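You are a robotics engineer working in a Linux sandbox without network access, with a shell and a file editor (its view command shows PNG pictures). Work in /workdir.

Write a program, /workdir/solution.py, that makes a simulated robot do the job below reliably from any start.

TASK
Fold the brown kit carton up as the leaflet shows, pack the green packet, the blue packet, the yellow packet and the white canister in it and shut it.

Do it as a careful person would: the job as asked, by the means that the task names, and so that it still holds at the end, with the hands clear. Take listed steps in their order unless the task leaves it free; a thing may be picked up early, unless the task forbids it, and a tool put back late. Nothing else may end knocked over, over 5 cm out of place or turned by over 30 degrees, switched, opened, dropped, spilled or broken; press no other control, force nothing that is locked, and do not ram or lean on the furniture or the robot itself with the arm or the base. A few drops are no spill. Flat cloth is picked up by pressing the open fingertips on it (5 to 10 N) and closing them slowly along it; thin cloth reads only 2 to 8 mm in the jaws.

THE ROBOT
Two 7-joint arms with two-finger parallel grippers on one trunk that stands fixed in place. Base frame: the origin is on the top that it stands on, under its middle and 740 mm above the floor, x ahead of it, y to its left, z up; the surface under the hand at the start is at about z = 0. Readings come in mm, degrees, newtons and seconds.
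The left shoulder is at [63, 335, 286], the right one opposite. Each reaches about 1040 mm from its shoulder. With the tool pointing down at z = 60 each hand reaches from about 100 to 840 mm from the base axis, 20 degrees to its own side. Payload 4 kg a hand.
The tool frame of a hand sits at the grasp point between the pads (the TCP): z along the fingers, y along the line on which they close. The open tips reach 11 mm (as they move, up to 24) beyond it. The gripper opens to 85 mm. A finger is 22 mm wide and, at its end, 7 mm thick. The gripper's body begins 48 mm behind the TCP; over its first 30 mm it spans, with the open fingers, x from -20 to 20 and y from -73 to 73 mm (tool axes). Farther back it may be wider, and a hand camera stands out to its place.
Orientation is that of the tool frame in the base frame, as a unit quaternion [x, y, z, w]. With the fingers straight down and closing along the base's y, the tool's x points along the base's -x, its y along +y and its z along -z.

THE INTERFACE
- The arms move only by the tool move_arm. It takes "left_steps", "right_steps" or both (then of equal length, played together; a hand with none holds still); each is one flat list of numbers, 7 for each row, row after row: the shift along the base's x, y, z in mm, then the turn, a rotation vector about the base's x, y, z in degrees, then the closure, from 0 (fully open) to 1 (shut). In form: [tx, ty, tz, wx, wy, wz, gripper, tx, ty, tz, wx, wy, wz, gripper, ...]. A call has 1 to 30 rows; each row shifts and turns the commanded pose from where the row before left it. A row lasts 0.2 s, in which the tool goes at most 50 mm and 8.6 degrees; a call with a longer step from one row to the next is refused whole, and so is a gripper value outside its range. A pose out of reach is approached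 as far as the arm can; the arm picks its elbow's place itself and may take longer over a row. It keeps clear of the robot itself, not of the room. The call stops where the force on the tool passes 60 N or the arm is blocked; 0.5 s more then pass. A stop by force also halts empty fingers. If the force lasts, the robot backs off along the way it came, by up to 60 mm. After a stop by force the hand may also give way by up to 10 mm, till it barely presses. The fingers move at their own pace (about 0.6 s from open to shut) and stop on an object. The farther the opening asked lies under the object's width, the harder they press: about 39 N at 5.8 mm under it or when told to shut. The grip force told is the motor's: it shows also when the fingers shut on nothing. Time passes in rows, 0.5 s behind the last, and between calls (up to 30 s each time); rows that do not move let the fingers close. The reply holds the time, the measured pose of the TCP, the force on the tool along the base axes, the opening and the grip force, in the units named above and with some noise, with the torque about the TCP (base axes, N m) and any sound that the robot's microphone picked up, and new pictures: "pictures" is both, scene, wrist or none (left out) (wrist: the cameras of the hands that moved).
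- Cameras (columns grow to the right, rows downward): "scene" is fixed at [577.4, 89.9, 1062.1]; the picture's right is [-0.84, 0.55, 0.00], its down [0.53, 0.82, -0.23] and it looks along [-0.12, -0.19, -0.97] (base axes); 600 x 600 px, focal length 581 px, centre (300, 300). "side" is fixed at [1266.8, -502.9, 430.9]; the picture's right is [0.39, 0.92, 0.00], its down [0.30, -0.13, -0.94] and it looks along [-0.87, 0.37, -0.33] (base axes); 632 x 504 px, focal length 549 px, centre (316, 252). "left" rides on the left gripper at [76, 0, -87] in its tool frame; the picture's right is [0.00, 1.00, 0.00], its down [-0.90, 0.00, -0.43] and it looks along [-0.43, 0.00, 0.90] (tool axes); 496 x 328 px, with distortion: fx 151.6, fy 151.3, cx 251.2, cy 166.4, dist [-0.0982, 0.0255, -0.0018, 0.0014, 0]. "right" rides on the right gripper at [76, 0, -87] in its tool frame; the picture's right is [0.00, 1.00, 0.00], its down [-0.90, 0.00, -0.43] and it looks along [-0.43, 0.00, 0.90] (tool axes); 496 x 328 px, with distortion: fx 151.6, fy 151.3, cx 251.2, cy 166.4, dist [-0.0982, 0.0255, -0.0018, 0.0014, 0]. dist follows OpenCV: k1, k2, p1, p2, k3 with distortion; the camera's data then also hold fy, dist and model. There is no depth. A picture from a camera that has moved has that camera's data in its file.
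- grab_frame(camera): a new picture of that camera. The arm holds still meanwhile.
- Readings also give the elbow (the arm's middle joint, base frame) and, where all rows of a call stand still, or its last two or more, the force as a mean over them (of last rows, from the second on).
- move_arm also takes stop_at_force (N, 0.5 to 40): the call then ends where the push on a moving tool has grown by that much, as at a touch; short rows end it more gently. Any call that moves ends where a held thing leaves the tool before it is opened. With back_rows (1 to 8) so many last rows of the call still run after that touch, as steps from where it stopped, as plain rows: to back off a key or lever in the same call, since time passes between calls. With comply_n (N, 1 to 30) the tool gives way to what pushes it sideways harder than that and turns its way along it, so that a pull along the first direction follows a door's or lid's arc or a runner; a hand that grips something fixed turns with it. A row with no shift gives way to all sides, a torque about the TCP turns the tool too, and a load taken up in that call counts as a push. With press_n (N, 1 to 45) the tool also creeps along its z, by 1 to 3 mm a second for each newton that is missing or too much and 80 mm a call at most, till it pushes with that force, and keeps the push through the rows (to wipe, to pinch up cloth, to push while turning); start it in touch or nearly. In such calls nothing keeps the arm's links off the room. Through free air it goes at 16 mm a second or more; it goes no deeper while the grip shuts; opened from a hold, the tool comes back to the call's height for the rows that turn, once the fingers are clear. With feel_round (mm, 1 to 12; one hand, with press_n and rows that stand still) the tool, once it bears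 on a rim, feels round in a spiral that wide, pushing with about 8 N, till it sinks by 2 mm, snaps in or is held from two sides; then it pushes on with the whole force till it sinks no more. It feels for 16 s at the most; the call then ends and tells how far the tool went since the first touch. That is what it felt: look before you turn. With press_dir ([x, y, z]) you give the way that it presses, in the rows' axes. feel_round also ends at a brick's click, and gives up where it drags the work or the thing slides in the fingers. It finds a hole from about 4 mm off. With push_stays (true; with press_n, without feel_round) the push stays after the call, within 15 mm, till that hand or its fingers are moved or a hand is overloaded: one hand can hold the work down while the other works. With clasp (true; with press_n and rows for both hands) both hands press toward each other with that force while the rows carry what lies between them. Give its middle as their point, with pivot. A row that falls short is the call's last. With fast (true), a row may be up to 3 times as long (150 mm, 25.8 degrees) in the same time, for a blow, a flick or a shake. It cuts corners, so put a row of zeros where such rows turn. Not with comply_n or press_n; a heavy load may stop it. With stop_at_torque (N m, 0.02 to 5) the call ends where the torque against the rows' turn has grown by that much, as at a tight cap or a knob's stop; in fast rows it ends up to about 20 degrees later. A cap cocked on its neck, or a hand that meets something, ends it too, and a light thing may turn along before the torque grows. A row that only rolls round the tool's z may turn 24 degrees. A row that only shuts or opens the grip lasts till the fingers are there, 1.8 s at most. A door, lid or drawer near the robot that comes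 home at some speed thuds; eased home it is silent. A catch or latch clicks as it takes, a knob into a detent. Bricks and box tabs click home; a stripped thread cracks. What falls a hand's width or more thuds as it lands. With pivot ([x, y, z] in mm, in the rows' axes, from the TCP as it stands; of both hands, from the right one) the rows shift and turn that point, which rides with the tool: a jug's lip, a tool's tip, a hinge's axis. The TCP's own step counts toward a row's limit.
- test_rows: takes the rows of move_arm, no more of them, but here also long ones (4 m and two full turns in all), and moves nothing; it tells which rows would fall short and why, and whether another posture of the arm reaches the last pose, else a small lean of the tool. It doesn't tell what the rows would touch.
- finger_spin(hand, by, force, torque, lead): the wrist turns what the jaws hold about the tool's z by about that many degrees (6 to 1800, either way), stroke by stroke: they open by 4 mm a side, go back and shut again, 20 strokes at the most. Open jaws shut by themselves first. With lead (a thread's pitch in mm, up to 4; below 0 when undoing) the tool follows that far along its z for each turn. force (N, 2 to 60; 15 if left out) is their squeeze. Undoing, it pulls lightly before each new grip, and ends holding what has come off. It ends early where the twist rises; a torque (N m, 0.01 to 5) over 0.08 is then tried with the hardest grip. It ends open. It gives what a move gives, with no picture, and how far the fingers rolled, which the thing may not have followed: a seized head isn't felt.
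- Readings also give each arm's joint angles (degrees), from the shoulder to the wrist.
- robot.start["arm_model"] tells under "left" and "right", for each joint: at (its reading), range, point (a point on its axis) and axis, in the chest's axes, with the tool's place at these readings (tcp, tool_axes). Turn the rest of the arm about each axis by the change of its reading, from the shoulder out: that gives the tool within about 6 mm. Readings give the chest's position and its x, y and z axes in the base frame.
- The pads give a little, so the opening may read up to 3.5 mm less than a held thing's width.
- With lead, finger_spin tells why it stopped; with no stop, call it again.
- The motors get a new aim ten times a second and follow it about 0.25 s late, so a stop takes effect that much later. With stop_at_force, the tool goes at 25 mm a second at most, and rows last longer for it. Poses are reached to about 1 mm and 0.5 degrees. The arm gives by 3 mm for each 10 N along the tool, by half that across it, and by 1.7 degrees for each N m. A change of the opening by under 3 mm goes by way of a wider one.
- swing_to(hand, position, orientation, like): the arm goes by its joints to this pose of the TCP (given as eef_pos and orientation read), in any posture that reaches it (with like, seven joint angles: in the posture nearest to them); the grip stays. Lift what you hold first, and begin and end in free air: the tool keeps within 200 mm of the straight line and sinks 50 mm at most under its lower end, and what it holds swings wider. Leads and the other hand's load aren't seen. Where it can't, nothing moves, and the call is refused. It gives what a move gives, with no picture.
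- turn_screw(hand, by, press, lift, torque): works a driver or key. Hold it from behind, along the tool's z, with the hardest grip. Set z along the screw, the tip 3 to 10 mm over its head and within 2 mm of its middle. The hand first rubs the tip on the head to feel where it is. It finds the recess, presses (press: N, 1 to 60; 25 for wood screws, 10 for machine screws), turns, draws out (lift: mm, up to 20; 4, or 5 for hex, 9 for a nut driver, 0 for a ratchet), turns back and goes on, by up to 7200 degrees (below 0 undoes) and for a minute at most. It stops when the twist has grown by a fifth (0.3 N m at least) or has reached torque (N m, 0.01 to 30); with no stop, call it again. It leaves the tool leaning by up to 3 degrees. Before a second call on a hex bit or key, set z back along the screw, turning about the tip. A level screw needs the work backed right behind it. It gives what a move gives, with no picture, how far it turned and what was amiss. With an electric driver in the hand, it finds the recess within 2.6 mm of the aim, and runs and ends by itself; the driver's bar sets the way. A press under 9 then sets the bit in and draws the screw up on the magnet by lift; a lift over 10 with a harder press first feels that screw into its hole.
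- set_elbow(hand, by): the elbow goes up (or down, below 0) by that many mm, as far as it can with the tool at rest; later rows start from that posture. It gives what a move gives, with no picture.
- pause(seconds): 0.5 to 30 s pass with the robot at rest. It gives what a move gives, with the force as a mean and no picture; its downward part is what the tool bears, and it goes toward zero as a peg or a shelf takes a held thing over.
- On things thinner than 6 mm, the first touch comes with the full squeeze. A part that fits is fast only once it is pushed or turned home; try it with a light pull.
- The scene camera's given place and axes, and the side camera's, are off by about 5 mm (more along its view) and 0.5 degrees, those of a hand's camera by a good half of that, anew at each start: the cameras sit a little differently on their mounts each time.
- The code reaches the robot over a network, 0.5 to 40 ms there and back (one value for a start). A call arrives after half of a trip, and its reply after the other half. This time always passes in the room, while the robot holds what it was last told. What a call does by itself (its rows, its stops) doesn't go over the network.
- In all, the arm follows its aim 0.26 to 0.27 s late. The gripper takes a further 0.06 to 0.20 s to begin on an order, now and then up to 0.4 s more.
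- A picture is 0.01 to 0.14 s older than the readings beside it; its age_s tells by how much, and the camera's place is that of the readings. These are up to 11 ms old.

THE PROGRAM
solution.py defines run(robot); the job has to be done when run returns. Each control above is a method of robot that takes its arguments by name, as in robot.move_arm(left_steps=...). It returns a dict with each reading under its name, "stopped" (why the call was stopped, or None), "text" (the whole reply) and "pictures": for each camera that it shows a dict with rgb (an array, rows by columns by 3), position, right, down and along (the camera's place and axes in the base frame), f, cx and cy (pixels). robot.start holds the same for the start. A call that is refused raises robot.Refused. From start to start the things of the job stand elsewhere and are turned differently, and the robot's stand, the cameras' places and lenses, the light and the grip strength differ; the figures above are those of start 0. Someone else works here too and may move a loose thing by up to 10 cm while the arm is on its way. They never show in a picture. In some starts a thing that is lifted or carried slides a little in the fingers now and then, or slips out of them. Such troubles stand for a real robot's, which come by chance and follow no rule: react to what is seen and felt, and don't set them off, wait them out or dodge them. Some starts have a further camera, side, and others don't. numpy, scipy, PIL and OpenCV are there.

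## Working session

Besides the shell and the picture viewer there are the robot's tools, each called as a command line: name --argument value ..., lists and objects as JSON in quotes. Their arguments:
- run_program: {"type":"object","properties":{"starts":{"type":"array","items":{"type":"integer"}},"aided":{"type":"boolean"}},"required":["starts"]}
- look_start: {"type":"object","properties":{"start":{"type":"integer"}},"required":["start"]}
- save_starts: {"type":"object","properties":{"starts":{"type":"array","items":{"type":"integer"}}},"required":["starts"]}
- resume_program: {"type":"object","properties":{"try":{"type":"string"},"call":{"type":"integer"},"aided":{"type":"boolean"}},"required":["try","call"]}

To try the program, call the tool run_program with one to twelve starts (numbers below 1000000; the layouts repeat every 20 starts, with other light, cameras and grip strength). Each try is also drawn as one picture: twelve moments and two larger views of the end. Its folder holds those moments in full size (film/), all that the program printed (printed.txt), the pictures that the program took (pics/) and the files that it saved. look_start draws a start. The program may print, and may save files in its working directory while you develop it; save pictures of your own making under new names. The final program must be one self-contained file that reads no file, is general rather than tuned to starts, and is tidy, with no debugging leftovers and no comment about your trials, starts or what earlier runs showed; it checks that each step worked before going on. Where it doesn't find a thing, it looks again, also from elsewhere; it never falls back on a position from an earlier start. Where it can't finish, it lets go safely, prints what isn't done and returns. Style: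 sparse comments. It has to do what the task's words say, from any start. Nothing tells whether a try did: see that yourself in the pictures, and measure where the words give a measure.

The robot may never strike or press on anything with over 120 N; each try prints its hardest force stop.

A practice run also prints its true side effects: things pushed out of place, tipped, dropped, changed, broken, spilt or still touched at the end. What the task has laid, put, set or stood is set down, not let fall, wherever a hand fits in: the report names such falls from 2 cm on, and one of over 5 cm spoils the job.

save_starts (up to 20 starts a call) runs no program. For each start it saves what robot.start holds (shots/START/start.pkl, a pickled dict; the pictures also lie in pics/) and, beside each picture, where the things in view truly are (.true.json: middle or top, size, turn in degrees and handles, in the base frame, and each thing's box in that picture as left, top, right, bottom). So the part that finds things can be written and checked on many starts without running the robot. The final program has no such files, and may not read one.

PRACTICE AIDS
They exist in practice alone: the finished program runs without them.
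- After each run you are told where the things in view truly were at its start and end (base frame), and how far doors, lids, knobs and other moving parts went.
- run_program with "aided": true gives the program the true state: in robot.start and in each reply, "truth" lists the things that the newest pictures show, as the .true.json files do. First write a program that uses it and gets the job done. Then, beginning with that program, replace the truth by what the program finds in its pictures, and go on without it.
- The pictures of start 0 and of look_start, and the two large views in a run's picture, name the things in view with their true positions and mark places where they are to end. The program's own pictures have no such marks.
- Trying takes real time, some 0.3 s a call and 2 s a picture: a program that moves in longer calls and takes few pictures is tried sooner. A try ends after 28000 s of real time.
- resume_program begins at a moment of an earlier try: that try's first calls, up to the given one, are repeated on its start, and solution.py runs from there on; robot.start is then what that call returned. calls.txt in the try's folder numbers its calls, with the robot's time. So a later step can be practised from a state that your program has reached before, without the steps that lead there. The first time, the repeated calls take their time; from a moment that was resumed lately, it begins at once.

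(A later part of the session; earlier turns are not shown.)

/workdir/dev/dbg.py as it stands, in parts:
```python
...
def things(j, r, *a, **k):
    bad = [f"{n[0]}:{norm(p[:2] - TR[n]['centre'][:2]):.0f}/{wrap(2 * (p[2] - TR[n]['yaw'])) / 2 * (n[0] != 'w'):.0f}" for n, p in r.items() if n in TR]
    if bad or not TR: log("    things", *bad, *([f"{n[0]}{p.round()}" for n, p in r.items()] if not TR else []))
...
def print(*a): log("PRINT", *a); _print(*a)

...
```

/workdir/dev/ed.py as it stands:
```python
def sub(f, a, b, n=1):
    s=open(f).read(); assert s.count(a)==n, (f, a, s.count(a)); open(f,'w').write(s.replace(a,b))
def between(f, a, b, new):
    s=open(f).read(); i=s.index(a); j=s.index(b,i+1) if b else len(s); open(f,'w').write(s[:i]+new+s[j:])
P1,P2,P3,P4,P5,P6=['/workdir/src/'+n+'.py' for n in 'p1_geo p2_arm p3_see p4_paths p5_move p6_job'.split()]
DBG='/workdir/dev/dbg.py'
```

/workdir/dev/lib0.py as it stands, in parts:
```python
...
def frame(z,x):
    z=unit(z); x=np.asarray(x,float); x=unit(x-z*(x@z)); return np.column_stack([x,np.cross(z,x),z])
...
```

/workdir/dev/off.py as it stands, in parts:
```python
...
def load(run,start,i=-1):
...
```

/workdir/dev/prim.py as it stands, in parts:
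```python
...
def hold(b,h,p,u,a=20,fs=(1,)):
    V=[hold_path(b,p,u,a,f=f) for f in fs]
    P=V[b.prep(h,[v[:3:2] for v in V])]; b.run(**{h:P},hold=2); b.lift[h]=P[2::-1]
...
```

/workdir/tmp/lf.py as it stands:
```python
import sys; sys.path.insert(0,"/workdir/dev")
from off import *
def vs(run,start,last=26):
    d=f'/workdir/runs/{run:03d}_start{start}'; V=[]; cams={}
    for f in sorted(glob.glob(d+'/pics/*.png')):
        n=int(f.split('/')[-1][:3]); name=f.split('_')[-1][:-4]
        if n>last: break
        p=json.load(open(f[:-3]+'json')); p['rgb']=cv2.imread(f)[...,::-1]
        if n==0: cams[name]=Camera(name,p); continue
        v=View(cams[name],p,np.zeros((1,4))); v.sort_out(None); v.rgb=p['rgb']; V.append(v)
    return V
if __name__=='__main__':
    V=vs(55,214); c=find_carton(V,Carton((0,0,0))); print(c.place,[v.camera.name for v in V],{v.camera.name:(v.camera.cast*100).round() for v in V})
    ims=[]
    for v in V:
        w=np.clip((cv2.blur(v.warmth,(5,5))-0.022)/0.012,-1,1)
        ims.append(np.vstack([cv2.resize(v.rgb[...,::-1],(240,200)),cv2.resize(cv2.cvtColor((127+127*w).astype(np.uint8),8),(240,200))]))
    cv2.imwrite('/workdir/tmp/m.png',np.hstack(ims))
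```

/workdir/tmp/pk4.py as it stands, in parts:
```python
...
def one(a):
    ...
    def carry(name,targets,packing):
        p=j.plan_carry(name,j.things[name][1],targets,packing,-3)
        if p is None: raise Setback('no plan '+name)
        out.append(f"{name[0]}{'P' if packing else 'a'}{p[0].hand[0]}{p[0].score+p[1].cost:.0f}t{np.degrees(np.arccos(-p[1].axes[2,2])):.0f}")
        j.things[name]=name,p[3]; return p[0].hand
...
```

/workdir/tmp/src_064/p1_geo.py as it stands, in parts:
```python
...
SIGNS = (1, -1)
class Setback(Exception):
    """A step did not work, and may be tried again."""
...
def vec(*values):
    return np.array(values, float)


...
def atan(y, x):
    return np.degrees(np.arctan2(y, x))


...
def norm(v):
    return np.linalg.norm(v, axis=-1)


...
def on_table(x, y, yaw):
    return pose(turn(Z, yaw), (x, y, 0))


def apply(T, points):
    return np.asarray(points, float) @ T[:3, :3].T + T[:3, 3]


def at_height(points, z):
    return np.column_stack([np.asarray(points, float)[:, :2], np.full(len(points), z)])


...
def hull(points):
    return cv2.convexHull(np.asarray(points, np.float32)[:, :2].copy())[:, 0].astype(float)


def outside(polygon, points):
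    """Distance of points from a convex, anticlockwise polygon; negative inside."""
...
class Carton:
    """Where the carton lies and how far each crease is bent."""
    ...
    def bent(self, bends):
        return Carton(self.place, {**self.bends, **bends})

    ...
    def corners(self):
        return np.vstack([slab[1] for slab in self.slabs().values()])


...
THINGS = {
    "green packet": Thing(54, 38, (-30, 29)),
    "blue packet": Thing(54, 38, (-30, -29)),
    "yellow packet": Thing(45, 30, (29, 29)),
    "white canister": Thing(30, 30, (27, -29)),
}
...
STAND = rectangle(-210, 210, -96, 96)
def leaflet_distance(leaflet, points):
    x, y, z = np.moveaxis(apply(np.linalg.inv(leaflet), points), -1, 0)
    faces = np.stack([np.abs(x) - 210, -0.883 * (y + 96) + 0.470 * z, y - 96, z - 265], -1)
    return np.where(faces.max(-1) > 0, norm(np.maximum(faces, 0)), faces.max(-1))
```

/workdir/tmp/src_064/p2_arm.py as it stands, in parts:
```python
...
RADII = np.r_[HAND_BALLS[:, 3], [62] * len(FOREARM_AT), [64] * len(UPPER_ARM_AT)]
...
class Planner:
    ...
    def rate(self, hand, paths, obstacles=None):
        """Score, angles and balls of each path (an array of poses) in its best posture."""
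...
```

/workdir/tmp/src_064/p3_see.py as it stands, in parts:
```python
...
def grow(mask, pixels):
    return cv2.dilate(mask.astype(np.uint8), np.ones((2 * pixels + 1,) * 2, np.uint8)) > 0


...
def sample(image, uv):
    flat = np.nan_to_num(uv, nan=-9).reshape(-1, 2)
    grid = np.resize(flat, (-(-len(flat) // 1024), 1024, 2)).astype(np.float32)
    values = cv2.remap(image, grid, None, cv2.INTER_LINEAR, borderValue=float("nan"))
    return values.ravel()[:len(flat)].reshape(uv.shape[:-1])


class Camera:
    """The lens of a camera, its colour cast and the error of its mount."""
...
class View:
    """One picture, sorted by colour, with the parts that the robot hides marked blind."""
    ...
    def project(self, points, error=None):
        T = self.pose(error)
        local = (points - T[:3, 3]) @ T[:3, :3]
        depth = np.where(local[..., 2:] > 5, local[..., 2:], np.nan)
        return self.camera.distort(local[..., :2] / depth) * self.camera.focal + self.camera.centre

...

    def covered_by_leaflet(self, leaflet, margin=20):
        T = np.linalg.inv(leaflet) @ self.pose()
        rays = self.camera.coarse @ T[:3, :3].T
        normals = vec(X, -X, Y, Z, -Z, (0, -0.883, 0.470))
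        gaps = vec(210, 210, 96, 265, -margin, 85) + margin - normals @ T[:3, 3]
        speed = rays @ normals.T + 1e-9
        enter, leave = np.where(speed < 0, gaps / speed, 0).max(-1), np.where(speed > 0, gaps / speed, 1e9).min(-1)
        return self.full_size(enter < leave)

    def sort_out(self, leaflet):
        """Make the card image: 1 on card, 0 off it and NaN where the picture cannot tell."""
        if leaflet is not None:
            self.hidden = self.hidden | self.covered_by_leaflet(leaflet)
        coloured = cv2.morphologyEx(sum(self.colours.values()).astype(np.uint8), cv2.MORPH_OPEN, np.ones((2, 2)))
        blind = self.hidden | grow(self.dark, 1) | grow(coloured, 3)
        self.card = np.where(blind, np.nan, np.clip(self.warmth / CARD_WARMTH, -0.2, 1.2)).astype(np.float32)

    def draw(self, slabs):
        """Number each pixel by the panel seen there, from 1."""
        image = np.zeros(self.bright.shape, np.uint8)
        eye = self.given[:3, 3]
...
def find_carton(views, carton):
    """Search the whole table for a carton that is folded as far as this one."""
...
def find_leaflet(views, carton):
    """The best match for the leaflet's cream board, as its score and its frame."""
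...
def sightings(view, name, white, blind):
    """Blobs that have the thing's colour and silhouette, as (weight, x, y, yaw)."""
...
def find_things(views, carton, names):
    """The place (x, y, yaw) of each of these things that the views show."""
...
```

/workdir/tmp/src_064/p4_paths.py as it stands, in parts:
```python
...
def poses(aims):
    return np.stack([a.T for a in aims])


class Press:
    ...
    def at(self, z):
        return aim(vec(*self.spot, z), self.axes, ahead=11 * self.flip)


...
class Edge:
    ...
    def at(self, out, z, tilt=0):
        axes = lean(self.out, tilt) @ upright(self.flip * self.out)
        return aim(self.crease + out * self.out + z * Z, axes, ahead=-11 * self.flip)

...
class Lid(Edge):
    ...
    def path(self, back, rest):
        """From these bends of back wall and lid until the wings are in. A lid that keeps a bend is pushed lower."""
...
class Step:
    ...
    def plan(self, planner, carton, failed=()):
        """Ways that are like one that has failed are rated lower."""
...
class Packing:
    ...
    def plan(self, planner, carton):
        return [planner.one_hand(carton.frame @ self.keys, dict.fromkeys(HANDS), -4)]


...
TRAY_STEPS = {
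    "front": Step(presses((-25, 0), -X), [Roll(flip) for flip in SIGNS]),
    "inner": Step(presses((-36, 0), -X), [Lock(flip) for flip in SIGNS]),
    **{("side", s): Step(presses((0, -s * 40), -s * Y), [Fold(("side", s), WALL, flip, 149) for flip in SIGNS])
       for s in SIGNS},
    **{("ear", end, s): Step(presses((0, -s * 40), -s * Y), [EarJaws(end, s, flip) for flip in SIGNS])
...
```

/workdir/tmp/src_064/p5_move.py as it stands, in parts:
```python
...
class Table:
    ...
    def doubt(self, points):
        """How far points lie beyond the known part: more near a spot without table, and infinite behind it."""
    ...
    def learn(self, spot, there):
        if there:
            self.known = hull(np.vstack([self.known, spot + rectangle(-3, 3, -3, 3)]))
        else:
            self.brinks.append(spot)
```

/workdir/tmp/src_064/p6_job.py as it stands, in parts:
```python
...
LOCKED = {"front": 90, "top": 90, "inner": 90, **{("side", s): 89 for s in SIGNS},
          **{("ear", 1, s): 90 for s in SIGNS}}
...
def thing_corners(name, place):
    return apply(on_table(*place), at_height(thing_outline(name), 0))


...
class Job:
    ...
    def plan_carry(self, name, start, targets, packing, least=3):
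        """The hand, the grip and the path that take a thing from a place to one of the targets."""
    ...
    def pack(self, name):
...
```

```bash
cd /workdir && cat dev/off.py; cat tmp/lf3.py | head -50; cat runs/064_start600/pics/528_right.json; echo; ls runs/*/state.pkl | sed 's/runs.//;s/.state.pkl//' | tr '\n' ' ' | tail -c 1500
```

```text
import sys,pickle,glob,time,numpy as np
sys.path.insert(0,'/workdir/dev')
np.set_printoptions(precision=1,suppress=True,linewidth=200)
g={}
for f in sorted(glob.glob('/workdir/src/p*.py')): exec(compile(open(f).read(),f,'exec'),g)
globals().update(g)
def load(run,start,i=-1):
    S=pickle.load(open(f'/workdir/runs/{run:03d}_start{start}/state.pkl','rb')); k=S['hist'][i]
    st=pickle.load(open(f'/workdir/shots/{start%20}/start.pkl','rb')); st.update({a:b for a,b in S['start'].items() if a!='pictures'})
    class R: start=st
    j=Job(R()); j.carton=Carton(*k['carton']); j.table=Table(k['table'][0]); j.table.brinks=[b[0] if isinstance(b,tuple) else b for b in k["table"][1]]
    j.things,j.packed=k['things'],k['packed']; j.planner.leaflet,j.planner.floor=k['leaflet'],55
    if k['i']>8: j.set=LOCKED; j.carton=j.carton.bent(LOCKED)
    for h in HANDS: put(j,h,j.planner.arms[h].poised(j.planner.arms[h].side*70,330,375))
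    return j
def put(j,h,q):
    a=j.planner.arms[h]; e,w,p,ax=a.links(q); r=j.hands.reading=dict(j.hands.reading)
    r[h+'_eef_pos']=p; r[h+'_orientation']=Rotation.from_matrix(ax).as_quat(); r[h+'_elbow']=e; r[h+'_joint angles']=q*a.signs
def pairgap(a,b):
    d=norm(a[:,None]-b)-RADII[:,None]-RADII; i,k=np.unravel_index(d.argmin(),d.shape); return round(d.min()),int(i),int(k)
import json,os
def views_of(j,run,start,first,count=4):
    """views from saved pictures numbered first.. ; arms taken as parked"""
    d=f'/workdir/runs/{run:03d}_start{start}'; S=pickle.load(open(d+'/state.pkl','rb')); cams=S['hist'][-1]['cams']; V=[]
    for n in range(first,first+count):
        for f in glob.glob(f'{d}/pics/{n:03d}_*.png'):
            name=f.split('_')[-1][:-4]; p=json.load(open(f[:-3]+'json')); p['rgb']=cv2.imread(f)[...,::-1]
            c=Camera(name,p); c.error,c.cast=cams[name]
            body=np.vstack([j.hands.balls(h)[len(HAND_BALLS)*(h==name):] for h in HANDS] if name not in HANDS else [np.zeros((1,4))])
            body[:,3]=np.minimum(body[:,3]+7,62)*(name not in HANDS)*j.mask
            v=View(c,p,body); v.sort_out(j.planner.leaflet); v.rgb=p['rgb']; V.append(v)
    return V
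Job.mask=0
def overlay(V,carton,f='/workdir/tmp/m.png',size=480,reach=4):
    ims=[]
    for v in V:
        uv=v.project(np.vstack([s.reshape(-1,3) for s in carton.slabs().values()])); uv=uv[np.isfinite(uv).all(1)]
        c=(uv.min(0)+uv.max(0))/2; w=np.ptp(uv,axis=0).max()*0.55+5; s=size/(2*w); M=np.array([[s,0,size/2-s*c[0]],[0,s,size/2-s*c[1]]])
        im=cv2.warpAffine(v.rgb[...,::-1].copy(),M,(size,size),flags=cv2.INTER_CUBIC); im=cv2.convertScaleAbs(im,alpha=1.4); raw=im.copy()
        for sl in carton.slabs().values():
            p=v.project(sl[1])
            if np.isfinite(p).all(): cv2.polylines(im,[np.round(p@M[:,:2].T+M[:,2]).astype(np.int32)],True,(0,255,0),1)
        panel,pts,nrm,seen,n=measure_edges(v,carton,reach); p=v.project(panel_points(carton,panel,pts)); q=p+nrm*(seen-(p*nrm).sum(1))[:,None]
        for a in q@M[:,:2].T+M[:,2]: cv2.circle(im,tuple(np.round(a).astype(int)),2,(0,0,255),-1)
        ims.append(np.vstack([raw,im]))
    cv2.imwrite(f,np.hstack(ims))
import sys; sys.path.insert(0,"/workdir/dev"); sys.path.insert(0,"/workdir/tmp")
from lf import *
import re
from multiprocessing import Pool
D={18: 51, 10: 51, 17: 51, 3: 51, 4: 47, 0: 51, 1: 51, 11: 49, 5: 49, 101: 53, 102: 53, 103: 53, 104: 53, 106: 53, 107: 53, 110: 53, 117: 53, 202: 55, 204: 55, 205: 55, 208: 55, 209: 55, 211: 55, 212: 55, 213: 55, 214: 55, 215: 55, 216: 55, 219: 55}
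def find2(views,carton,mode):
    def paper(view):
        w=cv2.blur(view.warmth,(5,5))
        if mode==0: warm=np.clip((w-0.022)/0.012,-1,1)
        elif mode==1: warm=np.clip((w-0.015)/0.02,-1,1)
        elif mode==2:
            near=cv2.dilate(w,np.ones((9,9),np.uint8)); warm=np.clip((w-0.012)/0.02,-1,1)
        return np.where(view.hidden | view.dark | grow(view.draw(carton.slabs()), 4), np.nan, warm).astype(np.float32)
    across, up = np.meshgrid(np.linspace(-255, 255, 18), np.linspace(-0.08, 1.08, 8))
    across, up = across.ravel(), up.ravel()
    points = np.column_stack([across, -96 + 141 * up - 10 * (up < 0), np.maximum(0, 265 * up)])
    on = (np.abs(across) < 210) & (up > 0) & (up < 1)
    return match_on_table(views, paper, points, np.where(on, 1.0, -0.6 if mode==0 else -on.sum()/(~on).sum()*(1 if mode==1 else 0.75)), 12)
def one(start):
    run=D[start]; V=vs(run,start); c=find_carton(V,Carton((0,0,0)))
    m=re.search(r'leaflet \(array\(.*\), \[(.*)\]\)',open(f'/workdir/runs/{run:03d}_start{start}/log.txt').read())
    t=vec(*eval(m.group(1)))[:2] if m else vec(500,-474)
    out=[start,t]
    for mode in (0,1,2):
      for VV in (V,[v for v in V if v.camera.name!='side']):
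        s,p=find2(VV,c,mode); out.append('%.2f/%3.0f/%3.0f'%(s,norm(p[:2]-t),p[2]))
      out.append('|')
    print(*out,flush=True)
cv2.setNumThreads(1)
with Pool(2) as P: P.map(one,list(D),1)
{"position": [371.2, -590.1, 461.9], "right": [-0.6396, -0.7687, -0.001], "down": [-0.6948, 0.5774, 0.4289], "along": [-0.3292, 0.275, -0.9034], "f": 151.6, "cx": 251.2, "cy": 166.4, "fy": 151.3, "dist": [-0.0982, 0.0255, -0.0018, 0.0014, 0], "model": "radial", "age_s": 0.032}
start18 034_start18 035_start18 036_start18 037_start18 038_start18 039_start18 040_start18 041_start18 042_start18 043_start18 044_start18 045_start18 047_start10 047_start17 047_start3 047_start4 048_start18 049_start0 049_start1 049_start10 049_start11 049_start17 049_start18 049_start3 049_start5 051_start0 051_start1 051_start10 051_start17 051_start18 051_start3 052_start0 053_start101 053_start102 053_start103 053_start104 053_start106 053_start107 053_start110 053_start117 054_start110 055_start202 055_start204 055_start205 055_start208 055_start209 055_start211 055_start212 055_start213 055_start214 055_start215 055_start216 055_start219 056_start204 057_start202 057_start204 057_start205 057_start214 057_start300 057_start301 057_start303 057_start306 057_start307 057_start310 057_start317 057_start318 058_start202 058_start204 058_start205 058_start214 058_start300 058_start301 058_start303 058_start306 058_start307 058_start310 058_start317 058_start318 059_start214 059_start301 059_start303 059_start307 059_start310 059_start318 060_start403 060_start404 060_start408 060_start409 060_start411 060_start412 060_start413 060_start414 060_start415 060_start416 060_start417 060_start419 062_start512 062_start513 062_start515 062_start517 062_start518 062_start529 063_start520 063_start523 063_start524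 063_start530 063_start532 063_start533 063_start534 063_start535 063_start536 063_start537 063_start538 063_start539 065_start601 065_start621 065_start641 066_start601 
```

```bash
cd /workdir && cat > tmp/n1.py <<'E'
import sys; sys.path.insert(0,'/workdir/dev')
from off import *
d='/workdir/runs/064_start600/pics/'
cams={}
def view(f,lf):
    name=f.split('_')[-1][:-4]; p=json.load(open(f[:-3]+'json')); p['rgb']=cv2.imread(f)[...,::-1]
    if name not in cams: cams[name]=Camera(name,p)
    v=View(cams[name],p,np.zeros((1,4))); v.sort_out(lf); v.rgb=p['rgb']; return v
F=sorted(glob.glob(d+'*.png'))
V=[view(f,None) for f in F[:12]][4:]
c=find_carton(V,Carton((0,0,0))); s,lf=find_leaflet(V,c); print(c.place,s,lf[:2,3],atan(lf[1,0],lf[0,0]))
true=on_table(444,-523,140); print('dist true',leaflet_distance(true,thing_corners('blue packet',(499,-373,-153))),'est',leaflet_distance(lf,thing_corners('blue packet',(499,-373,-153))))
carton=Carton((386,-142,-119),LOCKED).bent({'back':30})
ims=[]
for f in F[-16:]:
    v=view(f,None); r=[]
    uv=v.project(vec(499,-373,9))
    for m in (20,5,-10,-20):
        w=view(f,None); w.hidden=w.covered_by_leaflet(lf,m); r.append(find_things([w],carton,['blue packet']).get('blue packet'))
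    print(f[-14:],uv,*r)
    if np.isfinite(sample(v.bright,uv[None])).all():
        im=v.rgb[...,::-1].copy(); m=v.covered_by_leaflet(lf,20); im[m]=im[m]*0.7+vec(0,0,70)
        ims.append(cv2.resize(cv2.getRectSubPix(im,(100,100),tuple(map(float,uv))),(220,220)))
ims+=[ims[0]*0]*(-len(ims)%6)
cv2.imwrite('/workdir/tmp/m.png',np.vstack([np.hstack(ims[i:i+6]) for i in range(0,len(ims),6)]))
E
python3 tmp/n1.py
```

```text
[370. -80.  30.] 0.5431428382421775 [ 452. -524.] 138.0
dist true [76.4 32.5 19.4 63.3] est [70.4 25.8 13.8 58.3]
/527_scene.png [313.5 228. ] [ 509.8 -362.8   28. ] [ 509.8 -362.8   28. ] [ 509.8 -362.8   28. ] [ 509.8 -362.8   28. ]
/528_right.png [166.3 112.2] None [ 501.7 -370.7   28. ] [ 501.7 -370.7   28. ] [ 501.7 -370.7   28. ]
s/529_left.png [429.9 225. ] None None [ 517.  -381.1   28. ] [ 517.  -381.1   28. ]
s/530_side.png [206.3 344.9] None None [ 502.3 -373.1   28. ] [ 502.3 -373.1   28. ]
s/533_left.png [333.9  96.1] None None [ 507.  -377.5   28. ] [ 507.  -377.5   28. ]
/537_right.png [268.3 136.9] None None [ 497.1 -372.6   28. ] [ 497.1 -372.6   28. ]
s/541_left.png [355.3  65. ] None None [ 508.  -377.1   28. ] [ 508.  -377.1   28. ]
/545_right.png [354.9  64.3] None None [ 498.6 -374.8   28. ] [ 498.6 -374.8   28. ]
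s/549_left.png [350.  109.4] None None [ 506.6 -378.5   28. ] [ 506.6 -378.5   28. ]
/554_right.png [284.6 164.6] None None [ 497.4 -373.9   29.8] [ 497.4 -373.9   29.8]
s/558_left.png [ 738.8 -421.8] None None None None
/563_right.png [ 736.5 -414.4] None None None None
s/567_left.png [432.3 133. ] None None None [ 507.9 -383.8   28. ]
/571_right.png [441.9 112.4] None None None [ 495.9 -378.9   28. ]
s/577_left.png [326.3 -24.4] None None None None
/582_right.png [244.8 -23.8] None None None None
```

View /workdir/tmp/m.png

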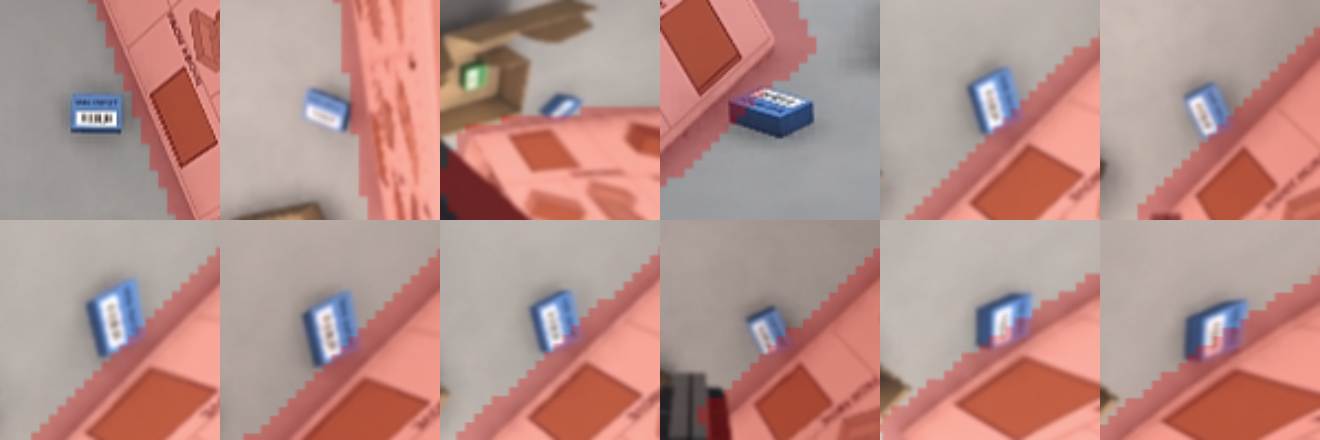

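```bash
cd /workdir && python3 - <<'E'
import sys; sys.path.insert(0,'dev')
from ed import *
sub(P3,"def covered_by_leaflet(self, leaflet, margin=20):","def covered_by_leaflet(self, leaflet, margin):")
sub(P3,'''        if leaflet is not None:
            self.hidden = self.hidden | self.covered_by_leaflet(leaflet)
        coloured = cv2.morphologyEx(sum(self.colours.values()).astype(np.uint8), cv2.MORPH_OPEN, np.ones((2, 2)))
        blind = self.hidden | grow(self.dark, 1) | grow(coloured, 3)
''','''        coloured = cv2.morphologyEx(sum(self.colours.values()).astype(np.uint8), cv2.MORPH_OPEN, np.ones((2, 2)))
        blind = self.hidden | grow(self.dark, 1) | grow(coloured, 3)
        if leaflet is not None:
            # The leaflet's drawings look like card, but a thing may lie right at its foot.
            blind |= self.covered_by_leaflet(leaflet, 20)
            self.hidden = self.hidden | self.covered_by_leaflet(leaflet, -15)
''')
E
cat > tmp/n2.py <<'E'
import sys; sys.path.insert(0,'/workdir/dev')
from off import *
from multiprocessing import Pool
cv2.setNumThreads(1)
def one(a):
    run,st=a; j=load(run,st,1); d=f'/workdir/runs/{run:03d}_start{st}'
    S=pickle.load(open(d+'/state.pkl','rb')); cams=S['hist'][1]['cams']; F=sorted(glob.glob(d+'/pics/*.png')); out=[]; C={}
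    F=F[4:16]+F[16::9]; n=0
    for f in F:
        name=f.split('_')[-1][:-4]; p=json.load(open(f[:-3]+'json')); p['rgb']=cv2.imread(f)[...,::-1]
        if name not in cams: continue
        if name not in C: C[name]=Camera(name,p); C[name].error,C[name].cast=cams[name]
        v=View(C[name],p,np.zeros((1,4))); n+=1
        ground = cv2.medianBlur(np.clip(v.bright, 0, 255).astype(np.uint8), 61)
        white = (v.bright > 1.2 * np.maximum(ground, np.median(v.bright))) & (v.warmth < 0.09)
        B=[np.where(v.covered_by_leaflet(j.planner.leaflet,m),np.nan,0).astype(np.float32) for m in (20,-15)]
        band=np.where(np.isnan(B[1]),np.nan,0).astype(np.float32)
        for t in THINGS:
            b=sightings(v,t,white,B[1])
            if not b: continue
            a_=sightings(v,t,white,B[0])
            for s in b:
                if s not in a_: out.append('%s %s w%.1f (%.0f,%.0f) d0=%.0f'%(f.split('/')[-1][:-4],t[0],s[0],s[1],s[2],norm(vec(*s[1:3])-j.things[t][1][:2])))
    print(st,n,*out,sep=' | ',flush=True)
L=[(63,s) for s in (520,523,524,530,532,533,534,535,536,537,538,539)]+[(58,s) for s in (202,205,301,306,307)]+[(60,s) for s in (408,409,411)]
with Pool(2) as P: P.map(one,L,1)
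E
time OMP_NUM_THREADS=1 python3 tmp/n2.py
```

```text
520 | 36 | 565_scene w w0.2 (98,-635) d0=769 | 600_scene w w0.6 (539,-439) d0=666
523 | 52 | 011_side b w0.3 (168,-625) d0=2 | 011_side b w0.5 (167,-627) d0=4 | 173_side b w0.3 (167,-625) d0=2 | 339_side b w0.3 (168,-625) d0=2 | 409_side b w0.3 (167,-625) d0=2 | 444_side b w0.3 (167,-625) d0=2 | 444_side b w0.5 (166,-627) d0=4 | 474_side b w0.3 (167,-625) d0=2 | 524_side b w0.3 (167,-625) d0=2 | 674_side b w0.3 (167,-625) d0=2
524 | 48
530 | 43 | 565_side g w0.3 (487,-66) d0=409 | 565_side g w0.4 (487,-65) d0=408
532 | 34
533 | 38 | 407_right w w0.1 (1,-414) d0=538
534 | 35 | 008_right w w0.2 (114,-66) d0=70 | 203_right g w2.7 (602,-297) d0=107 | 203_right g w2.7 (602,-297) d0=107 | 564_scene w w1.1 (537,-351) d0=509
535 | 38
536 | 42
537 | 50
538 | 46
539 | 38
202 | 46
205 | 47 | 401_right b w1.2 (522,-254) d0=25 | 401_right b w2.5 (523,-252) d0=24 | 534_right b w2.9 (548,-275) d0=56 | 534_right b w2.9 (548,-275) d0=56 | 622_right b w2.7 (548,-276) d0=56 | 622_right b w2.8 (548,-276) d0=56 | 750_scene w w0.8 (482,-305) d0=485 | 779_scene w w1.5 (472,-315) d0=489 | 779_scene w w0.6 (245,-344) d0=469
301 | 49 | 157_side b w0.2 (601,-427) d0=258 | 157_side b w0.2 (596,-421) d0=250 | 411_side w w0.2 (419,-338) d0=529
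306 | 44 | 490_left g w0.1 (442,-255) d0=99 | 490_left g w0.1 (442,-256) d0=101
307 | 46
408 | 34 | 047_scene w w1.6 (240,-526) d0=760
409 | 37 | 008_scene w w0.5 (-31,-564) d0=634 | 213_scene w w0.8 (-33,-567) d0=637 | 316_scene w w0.9 (-33,-566) d0=637 | 460_scene w w1.0 (-37,-566) d0=639
411 | 46 | 609_left g w1.1 (490,-55) d0=452
real	2m45.939s
user	5m6.635s
sys	0m2.269s
```

```bash
cd /workdir && cat > tmp/n3.py <<'E'
import sys; sys.path.insert(0,'/workdir/dev')
from off import *
ims=[]
for run,st,f,x,y in [(63,520,'565_scene',98,-635),(63,520,'600_scene',539,-439),(63,534,'564_scene',537,-351),(63,534,'008_right',114,-66),(58,205,'750_scene',482,-305),(58,205,'779_scene',472,-315),(58,205,'779_scene',245,-344),(60,408,'047_scene',240,-526),(60,409,'008_scene',-31,-564),(60,409,'316_scene',-33,-566),(58,301,'411_side',419,-338),(63,533,'407_right',1,-414)]:
    f=f'/workdir/runs/{run:03d}_start{st}/pics/{f}.png'; name=f.split('_')[-1][:-4]; p=json.load(open(f[:-3]+'json')); p['rgb']=cv2.imread(f)[...,::-1]
    v=View(Camera(name,p),p,np.zeros((1,4))); uv=v.project(vec(x,y,12))
    im=cv2.resize(cv2.getRectSubPix(p['rgb'][...,::-1].copy(),(100,100),tuple(map(float,uv))),(200,200)); cv2.circle(im,(100,100),22,(0,0,255)); ims.append(im)
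cv2.imwrite('/workdir/tmp/m.png',np.vstack([np.hstack(ims[i:i+6]) for i in range(0,len(ims),6)]))
E
python3 tmp/n3.py
```

```text
(no output)
```

View /workdir/tmp/m.png

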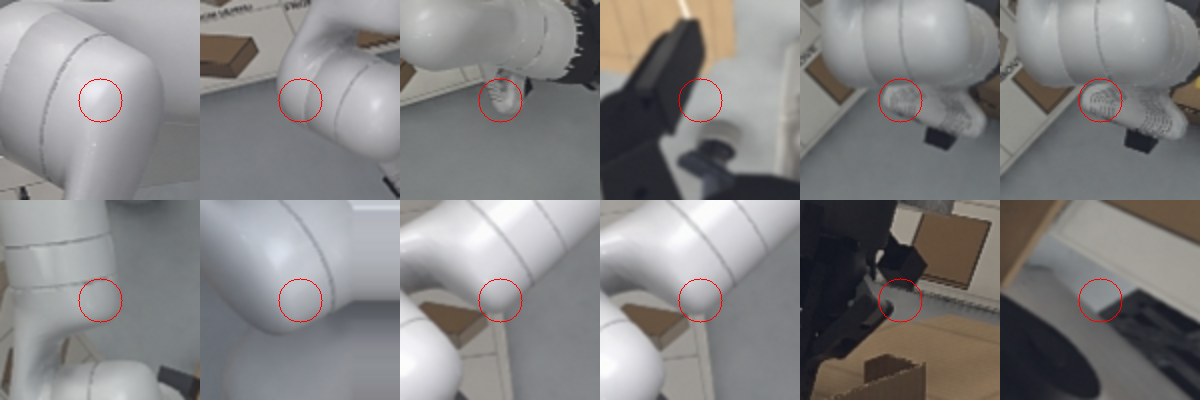

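```bash
cd /workdir && cat > tmp/n4.py <<'E'
import sys; sys.path.insert(0,'/workdir/dev')
from off import *
from multiprocessing import Pool
def edge(st):
    L=st%20
    if L in (3,4,9,17): e={3:487,4:510,9:552,17:500}[L]; return lambda p:p[0]<e
    if L in (10,11): return lambda p:p[0]<628
    e={1:630,6:610,7:630,13:600,15:600,16:600,19:600}.get(L,640); return lambda p:p[0]+p[1]<e
def one(a):
    run,st=a; on=edge(st); rng=np.random.default_rng(st); res=[]; t0=time.time()
    for trial in range(4):
        j=load(run,st,13); out=[]
        def table_under(pts):
            while 0<j.table.doubt(pts).max()<np.inf:
                s=pts[j.table.doubt(pts).argmax(),:2]; j.table.learn(s,on(s))
            return j.table.doubt(pts).max()==0
        def carry(name,targets,packing):
            p=j.plan_carry(name,j.things[name][1],targets,packing,-3)
            if p is None: raise Setback('no plan '+name)
            out.append(f"{'P' if packing else 'a'}{p[0].hand[0]}{p[0].score+p[1].cost:.0f}t{np.degrees(np.arccos(-p[1].axes[2,2])):.0f}")
            j.things[name]=name,p[3]; return p[0].hand
        j.table_under=table_under; j.carry=carry; j.look_round=j.withdraw=lambda *a:None; j.look=lambda *a:[]; j.note_things=lambda v,n=THINGS:dict(j.things)
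        name=list(j.things)[trial%min(2,len(j.things))]; lf=j.planner.leaflet; old=j.things[name][1]
        best=None
        for _ in range(300):
            p=old+vec(*rng.uniform(-110,110,2),rng.uniform(-90,90)); c=thing_corners(name,p)
            d=outside(apply(lf,at_height(STAND,0))[:,:2],c).min()
            if norm(p[:2]-old[:2])<110 and d>3 and outside(hull(j.carton.corners()),c).min()>5 and all(norm(p[:2]-q[:2])>62 for n,q in j.things.values() if n!=name) and (best is None or d<best[0]): best=d,p
        if best is None or best[0]>60: continue
        j.things[name]=name,best[1]
        try: j.pack(name)
        except (Setback,GiveUp) as e: out.append('FAIL '+str(e)[:28]+str(best[1].round()))
        res.append(f'{name[0]} d{best[0]:.0f} '+' '.join(out))
    print(st,*res,'%.0fs'%(time.time()-t0),sep=' | ',flush=True)
L=[(63,s) for s in (520,523,524,530,532,533,534,535,536,537,538,539)]+[(58,s) for s in (202,205,301,306,307)]+[(60,s) for s in (408,409,411)]
if len(sys.argv)>1: L=[a for a in L if str(a[1]) in sys.argv]
with Pool(2) as P: P.map(one,L,1)
E
time OMP_NUM_THREADS=1 python3 tmp/n4.py 2>&1 | cut -c1-260
```

```text
520 | b d22 Pr26t0 | b d22 Pr25t0 | 3s
523 | b d3 ar13t18 Pl17t15 | b d4 ar15t18 Pl17t15 | 13s
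530 | b d3 al4t0 Pr24t0 | b d3 ar14t18 Pr26t0 | 7s
532 | 3s
533 | g d3 Pr18t15 | g d5 ar6t0 Pr25t15 | 6s
534 | g d4 Pr11t0 | g d4 Pr19t15 | 3s
535 | g d4 Pr15t0 | g d5 Pr15t0 | 3s
524 | b d16 FAIL the blue packet cannot be gr[  70. -427.   -3.] | b d17 ar7t33 Pr16t15 | 32s
536 | g d3 ar10t0 Pr25t0 | g d4 Pr16t0 | 5s
537 | g d9 ar23t18 Pr9t15 | g d6 ar19t18 Pr12t15 | 5s
538 | b d4 Pr13t0 | b d3 Pr13t0 | 3s
539 | b d3 Pr15t0 | b d7 Pr21t15 | 3s
202 | g d15 Pr25t15 | b d3 Pr18t15 | g d18 Pr15t0 | b d4 Pr18t15 | 4s
205 | b d4 Pr12t0 | b d5 Pr18t15 | 3s
306 | g d3 Pr7t15 | b d7 Pr16t0 | g d4 Pl14t0 | b d7 Pr11t15 | 4s
301 | g d4 Pr15t0 | b d3 ar5t0 Pr22t0 | g d3 Pr17t15 | b d3 Pr15t15 | 6s
307 | g d56 Pr20t0 | b d16 Pr16t0 | g d55 Pr23t0 | b d14 Pr24t15 | 4s
408 | b d3 Pr11t0 | g d52 Pr26t0 | b d3 Pr18t15 | 3s
409 | g d41 Pr7t15 | b d50 Pr3t0 | g d39 Pr12t15 | b d50 Pr20t15 | 4s
411 | b d7 ar21t18 Pr25t0 | b d5 ar14t0 Pr21t0 | 6s
real	1m1.924s
user	1m46.588s
sys	0m7.892s
```

```bash
cd /workdir && cat > tmp/n5.py <<'E'
import sys; sys.path.insert(0,'/workdir/dev')
from off import *
class Seat(WallJaws):
    def __init__(s,side,flip,y,aside,tilt):
        super().__init__(flip,side*y,side*aside); s.tilt=tilt; s.tag=f'{side:+d}/{flip:+d}/{y}/{aside}/{tilt}'
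        s.keys=[s.at(65,z,0,tilt) for z in (90,48)]
S=[Seat(side,flip,y,a,t) for y,a,t in ((76,30,0),(76,30,-15),(76,40,0),(76,20,-25),(76,40,-20)) for side in SIGNS for flip in SIGNS]
K=np.stack([poses(s.keys) for s in S])
L=[(63,s) for s in (520,523,524,530,532,533,534,535,536,537,538,539)]+[(58,s) for s in (202,205,301,306,307)]+[(60,s) for s in (408,409,411)]
for run,st in L:
    j=load(run,st,8); step=TRAY_STEPS['inner']; hold,work=step.plan(j.planner,j.carton)
    out=[st,hold.hand[0],'%.0f'%work.score]
    for wi,tool in enumerate(step.works):
        sc,q,b=j.planner.rate(work.hand,(j.carton.frame@poses(tool.keys+[tool.rock[-1]]))[None])
        ob=np.column_stack([b[0,-1],RADII]); s2,_,_=j.planner.rate(hold.hand,j.carton.frame@K,ob)
        out.append(('*' if wi==work.index else ' ')+'lock%.0f '%sc[0]+' '.join('%3.0f'%v for v in s2.reshape(-1,4).max(1))+' '+S[s2.argmax()].tag)
    print(*out,sep=' | ')
E
OMP_NUM_THREADS=1 python3 tmp/n5.py
```

```text
520 | r | 26 |  lock22  17  13  18   3  18 -1/-1/76/40/-20 | *lock27 -18 -17 -18   2 -14 +1/+1/76/20/-25
523 | l | 27 | *lock28 -18 -15 -18   3 -16 -1/-1/76/20/-25 |  lock26  17  13  18   3  18 +1/+1/76/40/-20
524 | l | 25 | *lock28 -18 -16 -18   3 -14 -1/-1/76/20/-25 |  lock26  17  13  18   3  18 +1/+1/76/40/-20
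530 | r | 28 | *lock28 -18 -17 -18 -17 -17 +1/+1/76/40/-20 |  lock-11  17  13  18   3  18 +1/+1/76/40/-20
532 | r | 20 | *lock20  17  13  18   3  18 -1/-1/76/40/-20 |  lock20 -18 -17 -10 -15 -17 +1/+1/76/40/0
533 | r | 24 |  lock20  17  13  18   3  18 -1/-1/76/40/-20 | *lock28 -14  13 -13   3  18 +1/+1/76/40/-20
534 | r | 28 |  lock20  17  13  18   3  18 -1/+1/76/40/-20 | *lock28 -18  -5 -16   3   2 +1/+1/76/20/-25
535 | r | 26 |  lock22  17  13  18   3  18 -1/-1/76/40/-20 | *lock28 -18 -17 -18   1 -17 +1/+1/76/20/-25
536 | r | 21 | *lock21  17  13  18   3  18 -1/-1/76/40/-20 |  lock21 -10 -17   3 -17 -13 +1/+1/76/40/0
537 | l | 6 | *lock26 -18 -17 -18 -17 -17 +1/+1/76/40/-20 |  lock26  17  12  18   2  18 +1/+1/76/40/-20
538 | r | 24 |  lock19  17  13  18   3  18 -1/-1/76/40/-20 | *lock28 -18  -2 -18   3   3 +1/+1/76/20/-25
539 | r | 20 | *lock20  17  13  18   3  18 -1/-1/76/40/-20 |  lock20 -12 -17 -18 -15  -3 +1/+1/76/40/-20
202 | r | 25 |  lock12  17  13  18   3  18 -1/-1/76/40/-20 | *lock28   8  13   8   3  18 +1/+1/76/40/-20
205 | r | 26 |  lock22  17  13  18   3  18 -1/+1/76/40/-20 | *lock27 -18 -16  -1   3  -2 +1/+1/76/20/-25
301 | r | 28 |  lock20  17  13  13   3  18 -1/-1/76/40/-20 | *lock28 -10  13  -9   3  18 +1/+1/76/40/-20
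306 | r | 23 | *lock23  17  13  18   3  18 -1/-1/76/40/-20 |  lock28 -18 -17 -13  -4 -17 +1/+1/76/20/-25
307 | r | 20 | *lock20  17  13  18   3  18 -1/-1/76/40/-20 |  lock20 -14 -17 -18 -17  -2 +1/+1/76/40/-20
408 | r | 27 |  lock11  17  13  18   3  18 -1/-1/76/40/-20 | *lock28  13  13  14   3  18 +1/+1/76/40/-20
409 | l | 26 | *lock26 -15  -4   5   3  -8 -1/+1/76/40/0 |  lock21  17  13  18   3  18 +1/+1/76/40/-20
411 | r | 28 | *lock28 -18 -17 -18 -17 -12 -1/+1/76/40/-20 |  lock-29  17  13  18   3  18 +1/+1/76/40/-20
```

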